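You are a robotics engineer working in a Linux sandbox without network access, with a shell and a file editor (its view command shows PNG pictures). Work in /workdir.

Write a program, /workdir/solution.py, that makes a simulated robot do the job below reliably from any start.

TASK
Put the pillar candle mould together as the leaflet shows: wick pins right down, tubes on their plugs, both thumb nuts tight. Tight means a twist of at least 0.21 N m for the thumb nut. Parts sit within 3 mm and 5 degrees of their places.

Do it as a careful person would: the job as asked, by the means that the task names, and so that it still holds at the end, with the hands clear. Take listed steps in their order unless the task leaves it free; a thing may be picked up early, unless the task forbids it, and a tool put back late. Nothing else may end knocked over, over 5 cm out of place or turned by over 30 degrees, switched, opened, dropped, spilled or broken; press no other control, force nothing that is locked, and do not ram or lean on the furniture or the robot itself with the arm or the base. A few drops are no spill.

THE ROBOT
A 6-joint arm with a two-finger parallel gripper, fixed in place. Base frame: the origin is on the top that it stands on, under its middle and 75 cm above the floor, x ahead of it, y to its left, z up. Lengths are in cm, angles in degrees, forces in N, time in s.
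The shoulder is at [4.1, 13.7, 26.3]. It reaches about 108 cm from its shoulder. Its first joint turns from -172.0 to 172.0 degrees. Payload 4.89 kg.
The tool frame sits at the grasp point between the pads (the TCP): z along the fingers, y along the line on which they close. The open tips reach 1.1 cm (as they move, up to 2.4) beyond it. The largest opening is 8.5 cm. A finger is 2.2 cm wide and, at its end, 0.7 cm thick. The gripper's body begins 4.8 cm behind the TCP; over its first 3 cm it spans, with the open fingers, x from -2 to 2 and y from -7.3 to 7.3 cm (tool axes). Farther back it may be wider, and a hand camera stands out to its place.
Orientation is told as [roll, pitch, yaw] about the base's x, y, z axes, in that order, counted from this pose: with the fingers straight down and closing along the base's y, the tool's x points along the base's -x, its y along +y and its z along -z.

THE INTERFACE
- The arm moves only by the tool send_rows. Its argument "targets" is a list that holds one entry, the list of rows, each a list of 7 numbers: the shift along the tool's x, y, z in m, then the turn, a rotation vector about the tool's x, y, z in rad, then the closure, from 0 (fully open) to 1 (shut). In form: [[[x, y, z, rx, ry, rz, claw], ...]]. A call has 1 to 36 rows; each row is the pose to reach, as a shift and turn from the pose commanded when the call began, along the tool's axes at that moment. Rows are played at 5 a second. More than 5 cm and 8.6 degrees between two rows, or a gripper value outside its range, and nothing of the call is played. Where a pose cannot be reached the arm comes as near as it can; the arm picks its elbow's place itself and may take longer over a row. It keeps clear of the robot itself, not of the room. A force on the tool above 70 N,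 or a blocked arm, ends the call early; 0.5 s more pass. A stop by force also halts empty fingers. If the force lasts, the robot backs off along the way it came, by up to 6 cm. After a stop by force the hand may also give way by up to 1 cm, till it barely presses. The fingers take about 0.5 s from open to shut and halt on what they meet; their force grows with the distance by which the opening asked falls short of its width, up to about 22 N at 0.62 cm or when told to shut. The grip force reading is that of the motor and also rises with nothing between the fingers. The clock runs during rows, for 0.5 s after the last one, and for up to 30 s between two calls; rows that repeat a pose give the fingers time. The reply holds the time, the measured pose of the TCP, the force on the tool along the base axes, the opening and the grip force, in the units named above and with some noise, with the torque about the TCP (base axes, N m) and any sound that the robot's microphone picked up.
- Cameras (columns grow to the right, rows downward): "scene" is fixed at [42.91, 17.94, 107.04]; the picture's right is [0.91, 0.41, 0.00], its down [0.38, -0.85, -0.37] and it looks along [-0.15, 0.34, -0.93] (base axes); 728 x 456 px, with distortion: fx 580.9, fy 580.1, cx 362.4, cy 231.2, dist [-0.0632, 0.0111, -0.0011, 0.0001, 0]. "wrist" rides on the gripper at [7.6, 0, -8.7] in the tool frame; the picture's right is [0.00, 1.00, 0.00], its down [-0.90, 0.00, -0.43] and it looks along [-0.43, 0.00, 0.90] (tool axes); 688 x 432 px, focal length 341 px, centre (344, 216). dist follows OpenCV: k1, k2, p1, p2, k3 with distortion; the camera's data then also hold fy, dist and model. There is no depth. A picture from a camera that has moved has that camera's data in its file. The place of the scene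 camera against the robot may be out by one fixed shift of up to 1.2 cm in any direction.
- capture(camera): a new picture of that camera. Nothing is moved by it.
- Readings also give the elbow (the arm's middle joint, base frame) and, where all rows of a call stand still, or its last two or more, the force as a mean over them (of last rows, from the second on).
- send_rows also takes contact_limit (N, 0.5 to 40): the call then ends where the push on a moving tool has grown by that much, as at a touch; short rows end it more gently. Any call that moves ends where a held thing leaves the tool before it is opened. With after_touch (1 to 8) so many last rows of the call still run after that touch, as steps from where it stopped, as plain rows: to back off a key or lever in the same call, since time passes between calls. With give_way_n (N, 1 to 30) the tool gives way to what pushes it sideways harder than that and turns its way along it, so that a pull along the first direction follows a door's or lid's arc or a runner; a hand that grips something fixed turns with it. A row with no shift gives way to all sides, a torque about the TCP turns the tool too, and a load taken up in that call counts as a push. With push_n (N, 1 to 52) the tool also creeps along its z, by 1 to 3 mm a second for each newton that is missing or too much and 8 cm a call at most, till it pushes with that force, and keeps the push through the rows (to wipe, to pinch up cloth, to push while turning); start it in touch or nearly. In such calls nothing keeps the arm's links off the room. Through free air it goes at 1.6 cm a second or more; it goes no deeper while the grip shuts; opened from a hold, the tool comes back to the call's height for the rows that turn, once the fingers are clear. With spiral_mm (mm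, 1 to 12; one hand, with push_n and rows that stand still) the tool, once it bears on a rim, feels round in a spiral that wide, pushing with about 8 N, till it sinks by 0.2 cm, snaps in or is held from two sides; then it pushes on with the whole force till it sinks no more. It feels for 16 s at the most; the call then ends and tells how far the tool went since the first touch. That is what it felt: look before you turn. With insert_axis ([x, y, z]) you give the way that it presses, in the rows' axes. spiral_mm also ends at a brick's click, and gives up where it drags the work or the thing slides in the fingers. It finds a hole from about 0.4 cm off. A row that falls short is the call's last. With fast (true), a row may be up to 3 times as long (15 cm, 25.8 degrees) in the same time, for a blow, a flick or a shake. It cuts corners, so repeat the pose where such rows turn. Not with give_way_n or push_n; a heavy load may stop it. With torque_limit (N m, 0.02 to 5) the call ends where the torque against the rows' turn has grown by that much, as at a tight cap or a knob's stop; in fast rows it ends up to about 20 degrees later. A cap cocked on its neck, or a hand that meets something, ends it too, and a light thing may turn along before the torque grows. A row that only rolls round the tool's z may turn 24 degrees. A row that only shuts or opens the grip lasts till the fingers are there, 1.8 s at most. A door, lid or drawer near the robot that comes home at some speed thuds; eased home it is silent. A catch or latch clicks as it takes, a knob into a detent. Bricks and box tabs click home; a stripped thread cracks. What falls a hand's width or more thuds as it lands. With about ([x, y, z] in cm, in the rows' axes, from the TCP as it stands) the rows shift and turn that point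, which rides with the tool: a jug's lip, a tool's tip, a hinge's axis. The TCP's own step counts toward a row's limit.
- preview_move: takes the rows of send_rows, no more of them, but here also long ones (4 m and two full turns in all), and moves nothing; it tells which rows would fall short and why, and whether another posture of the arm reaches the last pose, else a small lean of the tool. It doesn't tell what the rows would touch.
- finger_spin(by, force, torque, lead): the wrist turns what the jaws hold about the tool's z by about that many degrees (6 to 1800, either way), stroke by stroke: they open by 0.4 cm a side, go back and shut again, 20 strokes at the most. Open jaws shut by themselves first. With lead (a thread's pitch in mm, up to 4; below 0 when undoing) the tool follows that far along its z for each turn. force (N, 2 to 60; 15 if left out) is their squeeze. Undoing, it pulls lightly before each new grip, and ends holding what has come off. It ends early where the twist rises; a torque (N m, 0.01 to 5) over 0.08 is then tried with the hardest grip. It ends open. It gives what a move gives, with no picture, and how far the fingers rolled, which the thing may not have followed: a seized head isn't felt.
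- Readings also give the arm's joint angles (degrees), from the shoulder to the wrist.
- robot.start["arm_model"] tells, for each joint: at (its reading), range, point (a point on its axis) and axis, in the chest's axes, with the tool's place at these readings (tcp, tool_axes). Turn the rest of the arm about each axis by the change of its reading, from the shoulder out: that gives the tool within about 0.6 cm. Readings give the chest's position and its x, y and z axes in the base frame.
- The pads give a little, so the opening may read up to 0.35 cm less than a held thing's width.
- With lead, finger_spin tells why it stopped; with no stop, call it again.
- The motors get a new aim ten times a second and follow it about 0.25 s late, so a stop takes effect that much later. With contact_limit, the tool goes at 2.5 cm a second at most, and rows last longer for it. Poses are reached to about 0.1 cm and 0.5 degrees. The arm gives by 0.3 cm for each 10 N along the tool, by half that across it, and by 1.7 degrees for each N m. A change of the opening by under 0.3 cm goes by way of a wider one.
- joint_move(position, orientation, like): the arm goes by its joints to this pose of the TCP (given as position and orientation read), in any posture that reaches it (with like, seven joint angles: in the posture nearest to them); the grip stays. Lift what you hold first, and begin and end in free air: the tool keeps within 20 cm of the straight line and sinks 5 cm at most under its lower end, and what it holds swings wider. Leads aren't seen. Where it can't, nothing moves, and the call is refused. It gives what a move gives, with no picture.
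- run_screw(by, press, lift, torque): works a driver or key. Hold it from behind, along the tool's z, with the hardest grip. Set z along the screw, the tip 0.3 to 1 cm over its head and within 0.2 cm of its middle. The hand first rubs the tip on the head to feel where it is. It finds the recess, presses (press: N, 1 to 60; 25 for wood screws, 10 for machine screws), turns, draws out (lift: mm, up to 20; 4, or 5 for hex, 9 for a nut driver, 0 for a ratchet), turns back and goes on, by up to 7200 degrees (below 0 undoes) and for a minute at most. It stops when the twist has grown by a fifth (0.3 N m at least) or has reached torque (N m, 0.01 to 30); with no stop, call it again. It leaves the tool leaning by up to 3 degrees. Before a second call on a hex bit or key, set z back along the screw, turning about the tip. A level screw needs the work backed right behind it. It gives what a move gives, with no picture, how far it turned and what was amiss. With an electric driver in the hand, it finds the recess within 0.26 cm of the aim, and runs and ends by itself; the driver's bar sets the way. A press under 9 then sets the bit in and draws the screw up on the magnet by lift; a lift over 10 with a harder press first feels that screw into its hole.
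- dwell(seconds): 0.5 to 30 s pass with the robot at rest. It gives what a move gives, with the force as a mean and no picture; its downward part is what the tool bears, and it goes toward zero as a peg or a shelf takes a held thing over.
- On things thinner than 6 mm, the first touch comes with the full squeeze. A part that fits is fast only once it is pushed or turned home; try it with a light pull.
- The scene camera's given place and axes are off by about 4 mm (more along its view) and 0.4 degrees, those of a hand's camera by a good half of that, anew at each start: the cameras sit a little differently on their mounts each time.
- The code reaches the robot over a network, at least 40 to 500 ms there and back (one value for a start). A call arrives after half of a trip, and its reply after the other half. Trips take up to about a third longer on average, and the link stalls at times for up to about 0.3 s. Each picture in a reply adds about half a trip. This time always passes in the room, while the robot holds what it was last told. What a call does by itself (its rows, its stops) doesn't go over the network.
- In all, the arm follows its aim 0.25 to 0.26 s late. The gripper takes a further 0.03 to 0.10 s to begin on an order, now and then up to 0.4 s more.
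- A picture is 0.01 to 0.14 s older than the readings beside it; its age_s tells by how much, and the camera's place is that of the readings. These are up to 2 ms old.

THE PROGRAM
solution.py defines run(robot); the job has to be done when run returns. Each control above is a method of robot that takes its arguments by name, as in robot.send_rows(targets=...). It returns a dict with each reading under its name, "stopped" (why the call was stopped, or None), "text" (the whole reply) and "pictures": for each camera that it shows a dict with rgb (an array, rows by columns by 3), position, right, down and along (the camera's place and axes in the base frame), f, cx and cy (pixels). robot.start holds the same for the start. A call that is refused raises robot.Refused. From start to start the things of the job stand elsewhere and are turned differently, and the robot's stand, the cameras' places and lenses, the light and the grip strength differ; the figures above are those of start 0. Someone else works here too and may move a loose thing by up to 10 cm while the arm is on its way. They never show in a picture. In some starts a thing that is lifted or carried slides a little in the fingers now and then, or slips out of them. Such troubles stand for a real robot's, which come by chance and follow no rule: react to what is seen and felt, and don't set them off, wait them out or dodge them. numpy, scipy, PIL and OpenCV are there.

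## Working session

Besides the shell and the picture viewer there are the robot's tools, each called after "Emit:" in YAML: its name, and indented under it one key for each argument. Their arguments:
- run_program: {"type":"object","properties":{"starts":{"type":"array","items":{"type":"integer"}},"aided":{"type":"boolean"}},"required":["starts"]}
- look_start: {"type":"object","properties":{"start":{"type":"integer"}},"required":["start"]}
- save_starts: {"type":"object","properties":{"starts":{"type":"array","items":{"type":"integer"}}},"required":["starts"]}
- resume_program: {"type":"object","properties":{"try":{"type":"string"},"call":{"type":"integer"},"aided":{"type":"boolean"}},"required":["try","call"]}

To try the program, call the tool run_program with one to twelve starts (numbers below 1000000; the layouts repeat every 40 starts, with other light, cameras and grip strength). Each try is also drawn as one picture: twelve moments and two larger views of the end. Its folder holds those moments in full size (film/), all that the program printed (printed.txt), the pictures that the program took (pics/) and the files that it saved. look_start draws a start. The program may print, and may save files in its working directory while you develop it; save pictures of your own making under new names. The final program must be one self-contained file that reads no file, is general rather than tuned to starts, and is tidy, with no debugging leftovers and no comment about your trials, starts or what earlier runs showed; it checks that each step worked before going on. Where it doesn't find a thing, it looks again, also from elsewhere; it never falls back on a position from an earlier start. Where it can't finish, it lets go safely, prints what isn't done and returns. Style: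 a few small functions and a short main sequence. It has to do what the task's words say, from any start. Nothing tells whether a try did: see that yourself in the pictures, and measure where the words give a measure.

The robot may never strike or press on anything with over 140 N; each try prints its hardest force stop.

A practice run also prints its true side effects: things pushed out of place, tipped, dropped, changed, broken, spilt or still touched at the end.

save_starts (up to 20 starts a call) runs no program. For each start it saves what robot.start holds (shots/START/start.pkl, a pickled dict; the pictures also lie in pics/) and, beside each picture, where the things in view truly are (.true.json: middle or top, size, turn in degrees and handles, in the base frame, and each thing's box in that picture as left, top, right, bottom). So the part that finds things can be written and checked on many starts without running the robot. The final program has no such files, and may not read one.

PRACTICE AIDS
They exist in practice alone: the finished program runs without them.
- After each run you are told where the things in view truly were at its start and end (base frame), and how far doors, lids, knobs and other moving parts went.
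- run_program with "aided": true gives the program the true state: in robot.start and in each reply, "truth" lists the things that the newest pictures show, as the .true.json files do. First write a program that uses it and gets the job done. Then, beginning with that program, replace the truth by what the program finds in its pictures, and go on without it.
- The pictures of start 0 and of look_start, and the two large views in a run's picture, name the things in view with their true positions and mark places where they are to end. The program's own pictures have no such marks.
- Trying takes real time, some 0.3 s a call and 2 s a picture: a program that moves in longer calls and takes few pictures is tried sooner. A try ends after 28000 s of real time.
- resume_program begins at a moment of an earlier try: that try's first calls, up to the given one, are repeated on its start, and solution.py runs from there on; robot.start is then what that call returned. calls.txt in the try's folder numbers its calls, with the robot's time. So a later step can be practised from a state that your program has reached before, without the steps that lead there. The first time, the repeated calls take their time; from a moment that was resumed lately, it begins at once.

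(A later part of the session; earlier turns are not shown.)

```bash
cd /workdir && ./lg 034_start61 40 130 220
```

```text
  #40 lower_to 83.6 [17.58, 49.88, 8.4] [0.1, 7.7, 44.3] F [0.3, 0.3, -1.0] Tq [-0.01, 0.04, -0.04] gap 5.42 mF[0.12, 0.05, -1.09]
    TRUE pad [18.9, 51.2, 7.4] y 45.0 t 0 [6.6, 8.1]
  #41 lower_to 91.4 [17.64, 49.9, 5.36] [0.1, 7.7, 44.3] F [0.4, 1.2, -0.7] Tq [0.01, 0.02, -0.04] gap 5.42 mF[0.02, 0.12, -1.11]
    TRUE pad [19.0, 51.2, 4.3] y 45.0 t 0 [3.6, 5.1]
  #42 lower_to 96.8 [17.59, 49.91, 4.36] [0.0, 7.7, 44.3] F [-0.2, -0.2, 1.2] Tq [-0.01, 0.0, 0.02] gap 5.42 mF[-0.2, -0.22, 0.3]
    TRUE pad [18.9, 51.2, 3.3] y 45.0 t 0 [2.6, 4.1]
  #43 lower_to 99.3 [17.59, 49.9, 4.36] [0.0, 7.7, 44.3] F [-1.1, -0.3, 0.1] Tq [-0.02, -0.03, 0.04] gap 5.42 mF[-0.32, -0.26, 1.47]
* left 0.56
  #44 set_gap<let_go 100.9 [17.59, 49.89, 4.36] [0.5, 7.5, 44.3] F [0.1, 0.5, 0.9] Tq [0.02, 0.03, 0.05] gap 6.63 mF[0.07, 0.04, 0.35]
    TRUE pad [18.9, 51.2, 2.9] y 45.0 t 0 [2.2, 3.5]
  #45 follow<let_go 102.9 [17.58, 49.9, 16.88] [0.1, 7.5, 44.3] F [-0.5, 0.0, 0.2] Tq [-0.01, 0.01, -0.02] gap 6.63 mF[0.22, -0.12, -0.05]
  #47 follow<travel<aim_at 106.9 [18.92, 51.19, 19.53] [0.4, 15.0, -4.9] F [0.1, 0.1, 0.4] Tq [-0.01, -0.01, -0.02] gap 8.5 mF[-0.04, -0.06, -0.01]
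   insp base [0.02 0.01 0.  ][-0.   -0.   -0.04] m0.99
   insp pad [-0.01  0.07  0.05][ 0.01 -0.16 -0.11] m0.92
* ok pad #48
   grasp pin (32.58 77.39 0.60 y172.6 t0.0) held [-0.    0.   -8.81][ 0. -0.  0.] room 9.4 clear 3.39 wrist 15.5
  #50 follow<locate<fetch 110.9 [32.59, 77.36, 16.74] [-0.2, 0.3, -7.6] F [-0.4, -0.7, -0.3] Tq [-0.03, -0.03, -0.01] gap 8.5 mF[-0.19, 0.28, -0.13]
   saw block(37.51 76.80 -0.00 y172.5 t0.0) tube(30.59 66.86 0.00 y-0.0 t0.0) pin(42.47 76.14 0.60 y172.5 t0.0) pin(37.51 76.80 0.60 y172.5 t0.0) pin(32.55 77.45 0.60 y172.5 t0.0)
   grasp pin (32.55 77.45 0.60 y172.5 t0.0) held [-0.    0.   -8.81][ 0. -0.  0.] room 9.4 clear 3.39 wrist 15.5
  #53 follow<pick<fetch 112.9 [32.58, 77.46, 15.0] [0.0, -0.2, -7.6] F [-0.5, 0.2, 0.1] Tq [0.01, -0.03, -0.02] gap 1.62 mF[0.05, 0.29, -0.24]
  #54 feel<pick<fetch 116.1 [32.57, 77.56, 9.57] [0.0, -0.2, -7.6] F [-0.2, -0.2, -0.2] Tq [-0.01, -0.01, 0.04] gap 1.62
  #55 settle<pick<fetch 117.0 [32.6, 77.47, 9.4] [0.0, -0.2, -7.6] F [0.2, 0.1, 0.2] Tq [-0.01, -0.01, 0.0] gap 1.62
  #56 shut_on<pick<fetch 119.8 [32.6, 77.47, 9.38] [0.0, -0.2, -7.6] F [0.2, -0.5, -0.1] Tq [-0.01, 0.02, 0.02] gap 0.42 mF[-0.1, -0.11, 0.04]
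    TRUE pin [32.7, 77.4, 6.1] y 82.0 t 1 [0.6, 11.6]
  #57 follow<pick<fetch 121.2 [32.53, 77.32, 12.35] [-0.3, 0.3, -7.1] F [0.7, 0.0, 0.2] Tq [0.03, -0.02, -0.02] gap 0.42 mF[-0.02, -0.29, 0.41]
    TRUE pin [42.6, 76.1, 6.1] y 83.0 t 1 [0.6, 11.6]
    TRUE pin [37.6, 76.7, 6.1] y 83.0 t 1 [0.6, 11.6]
    TRUE pin [32.6, 77.3, 9.1] y 83.0 t 2 [3.6, 14.6]
    TRUE block [37.5, 76.8, 1.3] y 83.0 t 0 [0.0, 2.6]
* inhand pin [ -0.09   0.   -12.5 ][0.  0.2 0. ] d3.72 #58
!! TROUBLE in pick the pin slid in the fingers
  #60 follow<put_back 122.7 [32.53, 77.32, 12.35] [-0.3, 0.3, -7.1] F [0.2, -0.4, -0.9] Tq [-0.01, 0.0, 0.0] gap 0.42 mF[0.0, 0.33, 0.1]
   inhand pin [ -0.09   0.   -12.5 ][0.  0.2 0. ] d0.00 #61
  #62 feel<put_back 123.8 [32.59, 77.45, 12.77] [0.0, -0.2, -7.5] F [-0.2, -0.8, -0.1] Tq [-0.02, 0.0, 0.02] gap 0.42
    TRUE pin [32.7, 77.4, 9.5] y 83.0 t 1 [4.0, 15.0]
  #63 lower_to<put_back 125.0 [32.57, 77.46, 12.3] [0.0, -0.2, -7.6] F [0.0, -0.1, 1.0] Tq [-0.01, -0.02, 0.03] gap 0.42 mF[0.07, -0.15, -0.12]
    TRUE pin [32.7, 77.4, 9.0] y 82.0 t 1 [3.5, 14.5]
  #64 lower_to<put_back 126.2 [32.59, 77.46, 11.81] [0.0, -0.2, -7.6] F [-0.4, 0.4, -0.2] Tq [0.0, 0.01, -0.02] gap 0.42 mF[-0.14, -0.01, -0.1]
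    TRUE pin [32.7, 77.4, 8.5] y 82.0 t 1 [3.0, 14.0]
* left -1.29
  #65 set_gap<let_go 128.0 [32.58, 77.46, 11.81] [0.2, -0.6, -7.6] F [0.4, 0.2, -0.5] Tq [0.02, -0.02, 0.01] gap 1.59 mF[0.01, 0.22, -0.01]
    TRUE pin [32.7, 77.4, 6.1] y 84.0 t 2 [0.6, 11.6]
  #66 follow<let_go 129.6 [32.55, 77.4, 17.04] [0.2, -0.6, -7.6] F [-0.9, -0.3, -0.7] Tq [0.0, 0.0, 0.01] gap 1.59 mF[-0.11, -0.51, 0.07]
  #67 follow<let_go<recover 131.3 [32.55, 77.4, 17.03] [0.2, -0.6, -7.6] F [0.1, 0.7, -0.7] Tq [0.02, 0.01, -0.01] gap 8.5 mF[-0.2, -0.08, -0.16]
  #69 follow<travel<aim_at 133.8 [31.31, 77.36, 23.1] [0.0, 15.1, -0.1] F [0.3, -0.1, 0.1] Tq [-0.03, -0.01, 0.01] gap 8.5 mF[-0.27, -0.14, 0.33]
   saw block(37.55 76.79 -0.00 y172.6 t0.0) tube(30.65 66.86 0.00 y-0.0 t0.0) tube(20.97 86.20 0.00 y-0.0 t0.0) nut(18.61 66.98 -0.00 y-0.0 t0.0) pin(42.51 76.14 0.60 y172.6 t0.0) pin(37.55 76.79 0.60 y172.6 t0.0) pin(32
  #72 follow<travel<aim_at 138.1 [18.96, 51.1, 19.45] [0.3, 15.1, -4.8] F [-1.1, -0.3, 0.4] Tq [0.0, 0.01, 0.0] gap 8.5 mF[0.04, -0.12, -0.07]
   insp base [-0. -0.  0.][-0.   -0.   -0.02] m0.98
   grasp pin (32.59 77.43 0.60 y172.6 t0.0) held [ 0.    0.   -8.81][ 0. -0.  0.] room 9.4 clear 3.39 wrist 15.5
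  #75 follow<locate<fetch 142.1 [32.86, 77.37, 16.7] [-0.2, -0.1, -7.5] F [0.4, -0.1, 0.5] Tq [-0.03, 0.02, 0.01] gap 8.5 mF[-0.22, 0.05, 0.08]
   saw block(37.52 76.80 -0.00 y172.6 t0.0) tube(30.62 66.87 0.00 y-0.0 t0.0) pin(42.48 76.15 0.60 y172.6 t0.0) pin(37.52 76.80 0.60 y172.6 t0.0) pin(32.56 77.44 0.60 y172.6 t0.0)
   grasp pin (32.56 77.44 0.60 y172.6 t0.0) held [ 0.    0.   -8.81][ 0. -0.  0.] room 9.4 clear 3.39 wrist 15.5
  #78 follow<pick<fetch 144.1 [32.64, 77.51, 14.99] [0.1, 0.1, -7.4] F [-0.7, 1.0, -0.7] Tq [0.01, 0.0, 0.0] gap 1.6 mF[-0.13, 0.12, -0.42]
  #79 feel<pick<fetch 147.3 [32.43, 77.44, 9.58] [0.1, 0.1, -7.5] F [-0.3, 0.1, 0.3] Tq [0.02, 0.01, 0.0] gap 1.6
  #80 settle<pick<fetch 148.3 [32.52, 77.47, 9.5] [0.1, 0.1, -7.5] F [-0.1, -0.3, 0.4] Tq [-0.01, 0.02, 0.01] gap 1.6
  #81 shut_on<pick<fetch 150.5 [32.51, 77.46, 9.48] [0.0, 0.1, -7.4] F [0.3, -0.9, 0.1] Tq [-0.06, 0.01, 0.04] gap 0.39 mF[-0.16, -0.14, -0.1]
  #82 follow<pick<fetch 151.9 [32.71, 77.43, 12.43] [-0.1, -0.2, -7.5] F [0.4, -0.5, -0.7] Tq [0.0, 0.01, -0.01] gap 0.39 mF[0.02, 0.01, 0.18]
    TRUE pin [42.6, 76.1, 6.1] y 82.0 t 1 [0.6, 11.6]
    TRUE pin [37.7, 76.7, 6.1] y 82.0 t 1 [0.6, 11.6]
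    TRUE pin [32.9, 77.4, 9.1] y 84.0 t 2 [3.6, 14.6]
    TRUE block [37.6, 76.8, 1.3] y 82.0 t 0 [0.0, 2.6]
* inhand pin [  0.08   0.   -12.95][ 0.  -0.1  0. ] d4.07 #83
!! TROUBLE in pick the pin slid in the fingers
  #85 follow<put_back 153.4 [32.7, 77.44, 12.43] [-0.1, -0.2, -7.5] F [-0.2, 0.5, 0.1] Tq [0.04, -0.02, -0.03] gap 0.39 mF[-0.05, 0.09, 0.02]
   inhand pin [  0.08   0.   -12.95][ 0.  -0.1  0. ] d0.00 #86
  #87 feel<put_back 154.5 [32.43, 77.47, 12.76] [-0.1, -0.2, -7.4] F [-0.4, 0.8, -0.4] Tq [0.01, 0.0, 0.0] gap 0.39
    TRUE pin [32.6, 77.4, 9.4] y 84.0 t 2 [3.9, 14.9]
  #88 lower_to<put_back 155.7 [32.4, 77.46, 12.25] [-0.1, -0.2, -7.4] F [-0.5, -0.9, 0.1] Tq [-0.01, 0.06, 0.0] gap 0.39 mF[0.09, -0.33, 0.03]
    TRUE pin [32.6, 77.4, 8.9] y 84.0 t 2 [3.4, 14.4]
* left -1.30
  #89 set_gap<let_go 157.2 [32.41, 77.42, 12.31] [0.0, 0.3, -7.4] F [-0.1, 0.2, 0.2] Tq [0.0, 0.04, 0.0] gap 1.6 mF[-0.04, -0.04, -0.28]
    TRUE pin [42.6, 76.1, 6.1] y 82.0 t 0 [0.6, 11.6]
    TRUE pin [37.8, 76.7, 6.1] y 82.0 t 3 [0.6, 11.6]
    TRUE pin [35.5, 77.2, 6.8] y 79.0 t 33 [2.1, 11.6]
  #90 follow<let_go 158.8 [32.4, 77.4, 17.04] [0.0, 0.3, -7.4] F [0.2, 0.1, -0.2] Tq [0.03, 0.0, 0.02] gap 1.6 mF[0.06, -0.05, 0.08]
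    TRUE pin [37.8, 76.7, 6.1] y 82.0 t 3 [0.6, 11.6]
    TRUE pin [35.7, 77.2, 6.7] y 79.0 t 36 [2.1, 11.3]
  #91 follow<let_go<recover 160.8 [32.4, 77.4, 17.03] [0.0, 0.3, -7.4] F [-0.4, 1.2, -0.1] Tq [0.0, 0.01, -0.04] gap 8.55 mF[0.0, 0.14, 0.03]
    TRUE pin [37.8, 76.7, 6.1] y 82.0 t 3 [0.6, 11.6]
    TRUE pin [37.0, 77.4, 5.5] y 83.0 t 56 [2.3, 8.8]
    TRUE pin [37.8, 76.7, 6.1] y 82.0 t 3 [0.6, 11.6]
    TRUE pin [38.1, 77.5, 2.8] y 90.0 t 90 [2.5, 3.1]
  #93 follow<travel<aim_at 163.2 [31.51, 77.47, 23.07] [-0.1, 14.9, 0.1] F [0.2, 0.0, 0.3] Tq [0.01, 0.03, 0.01] gap 8.55 mF[-0.11, -0.19, 0.31]
   saw block(37.61 76.80 -0.00 y172.4 t0.0) tube(30.63 66.87 0.00 y-0.0 t0.0) tube(20.96 86.21 0.00 y-0.0 t0.0) nut(18.59 67.00 0.00 y-0.0 t0.0) pin(42.57 76.15 0.60 y172.4 t0.0) pin(37.61 76.80 0.60 y172.4 t0.0) pin(32.
  #96 follow<travel<aim_at 167.5 [19.12, 51.29, 19.5] [0.1, 15.0, -5.1] F [-0.1, -0.4, -0.2] Tq [-0.02, -0.01, -0.02] gap 8.55 mF[-0.14, -0.42, -0.34]
   insp base [-0.02  0.01 -0.  ][ 0.   -0.   -0.15] m0.98
   grasp pin (32.65 77.46 0.60 y172.4 t0.0) held [ 0.    0.   -8.81][ 0. -0.  0.] room 9.3 clear 3.39 wrist 15.5
  #99 follow<locate<fetch 171.6 [32.51, 77.31, 16.81] [-0.1, 0.2, -7.6] F [-0.2, 0.2, 0.7] Tq [0.02, -0.02, 0.01] gap 8.55 mF[0.07, 0.1, 0.15]
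   saw block(37.61 76.80 -0.00 y172.5 t0.0) tube(30.63 66.86 0.00 y-0.0 t0.0) pin(42.57 76.14 0.60 y172.5 t0.0) pin(37.61 76.80 0.60 y172.5 t0.0) pin(32.65 77.45 0.60 y172.5 t0.0)
   grasp pin (32.65 77.45 0.60 y172.5 t0.0) held [-0.    0.   -8.81][ 0. -0.  0.] room 9.3 clear 3.39 wrist 15.5
  #102 follow<pick<fetch 173.6 [32.68, 77.39, 14.98] [0.1, -0.3, -7.6] F [1.0, 0.5, 0.0] Tq [0.01, 0.02, 0.01] gap 1.59 mF[0.22, -0.13, -0.4]
  #103 feel<pick<fetch 176.8 [32.66, 77.57, 9.57] [-0.2, 0.2, -7.6] F [0.1, 0.0, 0.3] Tq [-0.02, -0.01, 0.01] gap 1.59
  #104 settle<pick<fetch 177.8 [32.58, 77.43, 9.47] [-0.2, 0.2, -7.6] F [0.8, 0.9, 0.1] Tq [-0.03, -0.02, 0.0] gap 1.59
  #105 shut_on<pick<fetch 180.8 [32.57, 77.43, 9.44] [-0.2, 0.2, -7.1] F [-0.2, -0.5, 0.0] Tq [0.0, 0.01, 0.0] gap 0.0 mF[-0.02, -0.04, 0.01]
!! TROUBLE in pick the pin is not in the fingers
  #106 set_gap<let_go<recover 182.3 [32.57, 77.43, 9.44] [-0.2, 0.2, -7.1] F [0.5, -0.3, -0.3] Tq [-0.02, 0.03, -0.04] gap 1.2 mF[0.08, 0.02, 0.0]
  #107 follow<let_go<recover 183.9 [32.59, 77.54, 16.92] [-0.2, 0.2, -7.1] F [-0.5, -0.4, -0.4] Tq [0.03, 0.03, 0.04] gap 1.2 mF[0.04, 0.12, 0.52]
  #109 follow<travel<aim_at 186.7 [31.49, 77.32, 23.2] [0.1, 14.8, -0.3] F [-0.3, -0.4, -0.5] Tq [-0.02, 0.0, 0.01] gap 8.53 mF[-0.19, -0.28, 0.15]
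   saw block(37.63 76.76 0.00 y172.5 t0.0) tube(30.66 66.84 0.00 y-0.0 t0.0) tube(20.99 86.17 0.00 y-0.0 t0.0) nut(18.62 66.96 0.00 y-0.0 t0.0) pin(42.59 76.11 0.60 y172.5 t0.0) pin(37.63 76.76 0.60 y172.5 t0.0) pin(32.6
  #112 follow<travel<aim_at 191.4 [19.03, 51.19, 19.5] [0.2, 15.1, -5.1] F [0.5, 0.4, -0.5] Tq [0.01, 0.0, 0.0] gap 8.53 mF[-0.18, -0.36, -0.09]
   insp base [ 0.01 -0.01 -0.  ][ 0.   -0.    0.18] m0.98
   grasp pin (37.63 76.76 0.60 y172.5 t0.0) held [-0.    0.   -8.81][ 0. -0.  0.] room 8.2 clear 3.39 wrist 15.5
  #115 follow<locate<fetch 195.5 [37.65, 76.64, 16.7] [-0.3, 0.2, -7.4] F [-0.5, 0.2, -0.6] Tq [0.03, -0.03, 0.02] gap 8.53 mF[-0.31, -0.02, 0.1]
   saw block(37.54 76.78 0.00 y172.6 t0.0) tube(30.60 66.83 0.00 y-0.0 t0.0) tube(43.85 57.77 -0.00 y0.0 t0.0) pin(42.50 76.13 0.60 y172.6 t0.0) pin(37.54 76.78 0.60 y172.6 t0.0) pin(32.58 77.42 0.60 y172.6 t0.0) pin(45.
   grasp pin (37.54 76.78 0.60 y172.6 t0.0) held [ 0.    0.   -8.81][ 0. -0.  0.] room 8.2 clear 3.39 wrist 15.5
  #118 follow<pick<fetch 197.8 [37.51, 76.85, 15.04] [-0.1, -0.1, -7.4] F [-0.2, -0.5, -0.1] Tq [0.0, 0.02, -0.07] gap 1.6 mF[-0.11, -0.24, -0.27]
  #119 feel<pick<fetch 201.0 [37.47, 76.85, 9.57] [0.2, 0.1, -7.4] F [-1.3, 0.0, 0.3] Tq [0.01, 0.01, 0.01] gap 1.6
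  #120 settle<pick<fetch 202.0 [37.6, 76.8, 9.41] [0.3, 0.1, -7.4] F [-0.4, 0.1, 0.1] Tq [0.01, 0.0, 0.02] gap 1.6
  #121 shut_on<pick<fetch 209.7 [37.6, 76.8, 9.4] [0.2, 0.1, -7.4] F [0.5, 0.2, 0.9] Tq [-0.04, -0.01, -0.01] gap 0.38 mF[-0.13, -0.17, 0.04]
    TRUE pin [37.8, 76.8, 6.1] y 82.0 t 3 [0.6, 11.6]
  #122 follow<pick<fetch 211.1 [37.45, 76.89, 12.42] [-0.1, -0.1, -7.4] F [0.0, 0.7, -0.3] Tq [0.01, -0.01, 0.0] gap 0.38 mF[0.0, -0.16, -0.08]
    TRUE pin [42.6, 76.2, 6.1] y 82.0 t 0 [0.6, 11.6]
    TRUE pin [37.7, 76.8, 9.1] y 80.0 t 2 [3.6, 14.6]
   inhand pin [-0.04  0.   -8.8 ][ 0.  -0.1  0. ] d0.00 #123
* picked pin [-0.04  0.   -8.8 ][ 0.  -0.1  0. ] #123
  #125 follow 216.1 [14.68, 46.6, 26.77] [0.0, 0.1, 44.7] F [0.5, -0.4, 0.0] Tq [-0.02, -0.03, 0.02] gap 0.38 mF[-0.02, -0.18, -0.21]
    TRUE pin [14.9, 46.8, 23.5] y 132.0 t 2 [18.0, 29.0]
   inhand pin [-0.04  0.   -8.8 ][ 0.  -0.1  0. ] d0.00 #126
  #127 feel 223.0 [14.51, 46.98, 12.66] [0.0, 0.1, 45.2] F [0.2, -0.1, -0.2] Tq [0.03, -0.01, -0.02] gap 0.38
    TRUE pin [14.7, 47.2, 9.4] y 132.0 t 2 [3.9, 14.9]
  #128 settle 224.0 [14.66, 46.95, 12.65] [0.0, 0.1, 45.2] F [-0.3, 0.2, 0.3] Tq [-0.02, 0.0, -0.01] gap 0.38
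    TRUE pin [14.8, 47.1, 9.4] y 132.0 t 2 [3.9, 14.9]
  #129 settle 224.9 [14.59, 46.82, 12.73] [0.0, 0.1, 45.2] F [-0.6, -0.8, 0.1] Tq [0.01, -0.02, 0.01] gap 0.38
    TRUE pin [14.8, 47.0, 9.4] y 132.0 t 2 [3.9, 15.0]
  #130 lower_to 231.5 [14.63, 46.83, 9.26] [0.0, 0.1, 45.2] F [-0.1, 0.1, 1.6] Tq [0.0, 0.0, 0.02] gap 0.38 mF[-0.03, 0.17, 0.38]
```

```bash
cd /workdir && wc -l src/*.py && cat src/a_head.py src/b_arm.py
```

```text
  149 src/a_head.py
  166 src/b_arm.py
  481 src/c_vision.py
  257 src/d_bench.py
  370 src/e_job.py
   83 src/z_debug.py
 1506 total
"""Put the pillar candle mould together: pad, wick pins, tubes, pouring plate, thumb nuts.

Lengths are in cm and angles in degrees. Poses are 4 x 4 matrices. A part's own frame lies in
the middle of its underside, with z up and x along its length.
"""
from contextlib import suppress
from copy import copy
from heapq import heappop, heappush
from itertools import product

import cv2
import numpy as np
from numpy.linalg import inv, norm
from scipy import ndimage
from scipy.optimize import minimize
from scipy.spatial.transform import Rotation

# The kit: length, width and height of each thing, and the height at which each part sits.
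SIZE = {"base": (25.0, 9.0, 2.2), "block": (15.0, 4.0, 2.6), "pad": (23.2, 5.4, 0.6),
        "plate": (24.0, 5.4, 0.5), "pin": (0.4, 0.4, 11.0), "tube": (4.1, 4.1, 7.5),
        "nut": (3.0, 3.0, 1.7), "stud": (0.8, 0.8, 12.4)}
SEAT = {"pad": 2.2, "pin": 0.6, "tube": 2.8, "plate": 10.3, "nut": 11.55}
FLAT, ROUND = ("pad", "plate"), ("tube", "nut")
PLUGS, STUDS, SLOTS = (-6.2, 0.0, 6.2), (-10.25, 10.25), (-5.0, 0.0, 5.0)
PLUG_TOP, STUD_TOP, RIM_TOP, SLOT_FLOOR, PITCH = 3.5, 12.4, 1.3, 0.6, 0.125

# The job. For each part: how deep the fingers take it, the height at which it begins to enter,
# its play there, how hard it is pushed, and how far short of its seat it may be let go.
STEPS = ([("pad", 0.0)] + [("pin", x) for x in PLUGS] + [("tube", x) for x in PLUGS]
         + [("plate", 0.0)] + [("nut", x) for x in STUDS])
BITE = {"pad": 1.2, "pin": 4.6, "tube": 3.8, "plate": 1.1, "nut": 1.4}
HOLD = {"pad": 0.3, "pin": 8.2, "tube": 5.5, "plate": 0.25, "nut": 1.1}
MOUTH = {"pad": STUD_TOP, "pin": PLUG_TOP, "tube": PLUG_TOP, "plate": STUD_TOP, "nut": STUD_TOP}
PLAY = {"pad": 0.1, "pin": 0.25, "tube": 0.14, "plate": 0.1, "nut": 0.15}
PUSH = {"pad": 2.5, "pin": 4.0, "tube": 6.0, "plate": 2.5, "nut": 4.0}
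SHORT = {"pad": 3.2, "pin": 1.4, "tube": 0.25, "plate": 0.25, "nut": 0.3}
PRESS_GAP = {"pad": 1.4, "pin": 0.0, "tube": 3.2, "plate": 4.6, "nut": 1.2}
TIGHT_NM, NUT_BITE, NUT_TRAVEL, NUT_SLACK = 0.3, 0.55, 0.75, 0.08
JAW_PLAY, TIP_GAP, CRUISE, MOST_SLANT = 1.2, 0.12, 17.0, 56

# The robot: its first axis, its links, its mast and its mounting plate.
SHOULDER = np.array([6.0, 0.0, 26.3])
UPPER_ARM, FOREARM, SIDE_STEP, WRIST, WRIST_RADIUS, HAND = 42.5, 39.2, 13.4, 10.0, 7.0, 24.2
MAST, MAST_PASSED = np.array([-8.5, -17.2]), -100
MOUNT_MIDDLE, MOUNT_HALF, MOUNT_TOP = np.array([1.5, -5.0]), np.array([14.0, 18.0]), 10.0
FULL_GAP = 8.5


class Trouble(Exception):
    """A step did not work out; it may be tried again."""


class Failure(Exception):
    """The job cannot be finished."""


# ---------------------------------------------------------------- geometry

def pose(shift=(0, 0, 0), turn=(0, 0, 0)):
    T = np.eye(4)
    T[:3, :3] = cv2.Rodrigues(np.radians(np.array(turn, float)))[0]
    T[:3, 3] = shift
    return T


def flat(x, y, z=0.0, yaw=0.0):
    return pose((x, y, z), (0, 0, yaw))


def up(T, height):
    return pose((0, 0, height)) @ T


def carry_points(T, points):
    return np.asarray(points, float) @ T[:3, :3].T + T[:3, 3]


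def turn_of(T):
    return Rotation.from_matrix(T[:3, :3]).as_rotvec(degrees=True)


def heading(vector):
    return np.degrees(np.arctan2(vector[1], vector[0]))


def direction(angle):
    return np.array([np.cos(np.radians(angle)), np.sin(np.radians(angle)), 0.0])


def apart(A, B):
    return norm(A[:3, 3] - B[:3, 3])


def facing(T, way):
    """T, or T turned end for end, whichever has its x point this way."""
    return T @ flat(0, 0, 0, 180 * (T[:3, 0] @ way < 0))


def middle_of(kind, T):
    return carry_points(T, (0, 0, SIZE[kind][2] / 2))


def offset(kind, A, B):
    """How far apart the middles of two such things lie."""
    return norm(middle_of(kind, A) - middle_of(kind, B))


def box_corners(xs, ys, zs):
    return np.array(list(product(xs, ys, zs)), float)


def corners_of(kind):
    length, width, height = SIZE[kind]
    return box_corners((-length / 2, length / 2), (-width / 2, width / 2), (0, max(height, RIM_TOP)))


def tilt(T):
    return np.degrees(np.arccos(np.clip(T[2, 2], -1, 1)))


def overturn(kind):
    """The step that turns a part upside down in its place."""
    return pose((0, 0, SIZE[kind][2]), (180, 0, 0))


def fallen(T):
    return tilt(T) > 40


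def best_option(options, rating, feasible):
    """Of these (drawback, option) pairs the feasible one with about the least drawback plus rating."""
    heap = sorted((drawback, index, False) for index, (drawback, _) in enumerate(options))
    rank = due = 0
    while heap and heap[0][0] < np.inf:
        cost, index, rated = heappop(heap)
        option = options[index][1]
        if not rated:
            heappush(heap, (cost + rating(option), index, True))
        elif (rank := rank + 1) > due:
            if feasible(option):
                return option
            due = int(1.12 * rank)
    raise Trouble("the place is out of reach")


DOWN = pose(turn=(0, 180, 0))
CAMERA = pose((7.56, 0, -8.63), (0, -25.5, 0)) @ pose(turn=(0, 0, 90))


# ---------------------------------------------------------------- the arm

def wrist_of(T):
    """At this tool pose: the first joint's angle, the middle of the wrist, and the way its link runs."""
    centre = T[:3, 3] - HAND * T[:3, 2] - SHOULDER
    first = heading(centre) - np.degrees(np.arcsin(SIDE_STEP / max(norm(centre[:2]), SIDE_STEP)))
    return first, centre, np.cross(T[:3, 2], direction(first + 90))


def wrist_spheres(T):
    """The wrist and the end of the forearm as spheres (x, y, z, radius)."""
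    first, centre, link = wrist_of(T)
    joint = flat(*centre - WRIST * link / max(norm(link), 1e-6), first)
    forearm = carry_points(joint, [(0, 0, 0), (0, -SIDE_STEP / 2, 0), (0, -SIDE_STEP, 0), (-11, -SIDE_STEP, 7)])
    return np.insert(SHOULDER + [centre, *forearm], 3, WRIST_RADIUS, axis=1)


def posture(T):
    """First joint, last joint, and the room (cm) left to the arm's limits at this tool pose."""
    first, centre, link = wrist_of(T)
    ahead, left = direction(first), direction(first + 90)
    bend, link = norm(link), link / max(norm(link), 1e-6)
    last = heading((T[:3, 1] @ np.cross(link, T[:3, 2]), T[:3, 1] @ link))
    out, high = (centre - WRIST * link) @ ahead, (centre - WRIST * link)[2]
    span = max(np.hypot(out, high), 1.0)
    spread = (UPPER_ARM ** 2 + span ** 2 - FOREARM ** 2) / (2 * UPPER_ARM * span)
    elbow = UPPER_ARM * np.sin(np.arctan2(out, high) - np.arccos(np.clip(spread, -1, 1)))
    mast_out, mast_left = np.array([ahead[:2], left[:2]]) @ (MAST - SHOULDER[:2])
    to_mast = np.hypot(mast_out - elbow, mast_left - np.clip(mast_left, 0, SIDE_STEP))
    return first, last, min(out - 13.5, 80.5 - span, to_mast - 11.2, (170 - abs(last)) / 5, 20 * bend - 9)


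def split_yaw(T):
    """The tool's yaw, counted the way the wrist has to wind, and its remaining lean."""
    first, last, _ = posture(T)
    return first - last, turn_of(flat(0, 0, 0, last - first) @ T @ DOWN)


def glide(A, B, step=4.0, swing=7.0):
    """Poses on the straight line from A to B; the wrist does not pass its stop."""
    (yaw_a, lean_a), (yaw_b, lean_b) = split_yaw(A), split_yaw(B)
    angle = abs(yaw_b - yaw_a) + norm(lean_b - lean_a)
    count = int(max(apart(A, B) / step, angle / swing)) + 1
    shares = np.arange(1, count + 1) / count
    if count > 2:
        shares = np.r_[(np.arange(count) + 0.5) / count, 1.0]
    return [flat(*(A + s * (B - A))[:3, 3], yaw_a + s * (yaw_b - yaw_a))
            @ pose(turn=lean_a + s * (lean_b - lean_a)) @ DOWN for s in shares]


def path_through(stations, **pace):
    return [T for A, B in zip(stations, stations[1:]) for T in glide(A, B, **pace)]


def raised(T, height):
    """T lifted to this height, and if need be moved towards the middle of the arm's reach or sideways."""
    if T[2, 3] >= height:
        return T
    T = up(T, height - T[2, 3])
    bearing, to_go = heading(T[:3, 3] - SHOULDER), 60 - norm((T[:3, 3] - SHOULDER)[:2])
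    shifts = [length * direction(bearing) for length in np.linspace(0, to_go, int(abs(to_go)) + 1)]
    shifts += [length * direction(bearing + side) for length in range(2, 20, 2) for side in (-90, 90)]
    return next((pose(shift) @ T for shift in shifts if posture(pose(shift) @ T)[2] >= 0), T)


def claw_for(gap):
    return float(1 - gap / FULL_GAP)


class Arm:
    """Moves the tool to poses in the base frame and keeps the latest readings."""

    def __init__(self, robot):
        self.robot = robot
        self.camera, self.claw, self.held, self.taken_from = CAMERA, 0.0, None, None
        self.read(robot.start)

    def read(self, reply):
        self.reply, self.gap = reply, reply["finger_gap"]
        turn = Rotation.from_euler("xyz", reply["orientation"], degrees=True)
        self.T = pose(reply["position"], turn.as_rotvec(degrees=True)) @ DOWN
        return reply

    def rows(self, poses):
        rows, before = [], np.zeros(3)
        for T in poses:
            step = inv(self.T) @ T
            turn = turn_of(step)
            if norm(turn - before) > 180:
                turn *= 1 - 360 / norm(turn)
            before = turn
            rows.append([*(step[:3, 3] / 100).tolist(), *np.radians(turn).tolist(), self.claw])
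        return rows

    def send(self, poses, **options):
        return self.read(self.robot.send_rows(targets=[self.rows(poses)], **options))

    def can_follow(self, stations):
        for pace in (1, 1.5, 2, 3, 5, 12):
            poses = path_through([self.T, *stations], step=3 * pace, swing=9 * pace)
            if len(poses) <= 36:
                break
        return "would fall short" not in self.robot.preview_move(targets=[self.rows(poses[:36])])

    def follow(self, *stations):
        """Go through free air by way of these poses."""
        poses = path_through([self.T, *stations])
        while poses:
            part, poses = poses[:34], poses[34:]
            reply = self.send(part + part[-1:] * 2)
            if reply["stopped"] or apart(self.T, part[-1]) > 1.5:
                raise Trouble(f"the arm did not get there ({reply['stopped'] or 'out of reach'})")

    def route(self, goal, height, start=None):
        """Stations to the goal, crossing at this height at least."""
        A, B = raised(self.T if start is None else start, height), raised(goal, height)
        middle = glide(A, B, step=apart(A, B) / 1.5 + 0.01, swing=720)[0]
        outward = direction(heading(middle[:3, 3] - SHOULDER))
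        options = [[A, pose(outward * bulge) @ middle, B, goal] for bulge in (0, 5, -8, 10, 15, -16, 20)]
        return max(options, key=lambda o: min(0, *(posture(T)[2] for T in path_through(o[:3]))))

    def travel(self, goal, height):
        self.follow(*self.route(goal, height))

    def swing_from_mast(self):
        """Turn the first joint till the elbow can be drawn in without meeting the mast."""
        turns = np.arange(3, MAST_PASSED - posture(self.T)[0], 3)
        self.follow(*(flat(*SHOULDER, turn) @ pose(-SHOULDER) @ self.T for turn in turns))

    def feel(self, goal, limit=4.0):
        """Go slowly to the goal; False if the tool touched something on the way."""
        poses = glide(self.T, goal, step=max(0.5, apart(self.T, goal) / 30))
        reply = self.send(poses + poses[-1:], contact_limit=limit)
        return not reply["stopped"] and apart(self.T, goal) < 0.8

    def settle(self, goal, points=((0, 0, 0),), within=(0.05, 0.05, 0.15)):
        """Nudge the tool till these points of its frame are this near their places at the goal."""
        for slack in np.linspace(1, 2, 12):
            miss = carry_points(goal, points) - carry_points(self.T, points)
            askew = norm(turn_of(inv(self.T) @ goal))
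            if norm(miss / within, axis=1).max() < slack and askew < 0.6:
                return
            twisted = askew > 0.4 or norm((miss - miss.mean(0)) / within, axis=1).max() > slack / 2
            self.send([goal if twisted else pose(miss.mean(0)) @ self.T] * 2)

    def lower_to(self, goal, force):
        """Creep straight down, pressing with this force; returns how far above the goal the tool stops."""
        while True:
            before = (self.T - goal)[2, 3]
            count = int(np.clip((before + 0.1) / (0.03 * force) + 2, 3, 36))
            reply = self.send([self.T] * count, push_n=force, insert_axis=(-self.T[2, :3]).tolist())
            left = (self.T - goal)[2, 3]
            if before - left < 0.08 or reply["mean force"][2] > 0.7 * force or left < -1:
                return left

    def set_gap(self, gap):
        self.claw = claw_for(gap)
        self.send([self.T] * 4)

    def shut_on(self, width):
        """Close the fingers gently on a thing of this width, then squeeze."""
        claws = [*np.linspace(self.claw, claw_for(width), 4)[1:].tolist(), 1.0, 1.0]
        self.claw = 1.0
        self.read(self.robot.send_rows(targets=[[[0.0] * 6 + [claw] for claw in claws]]))
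```

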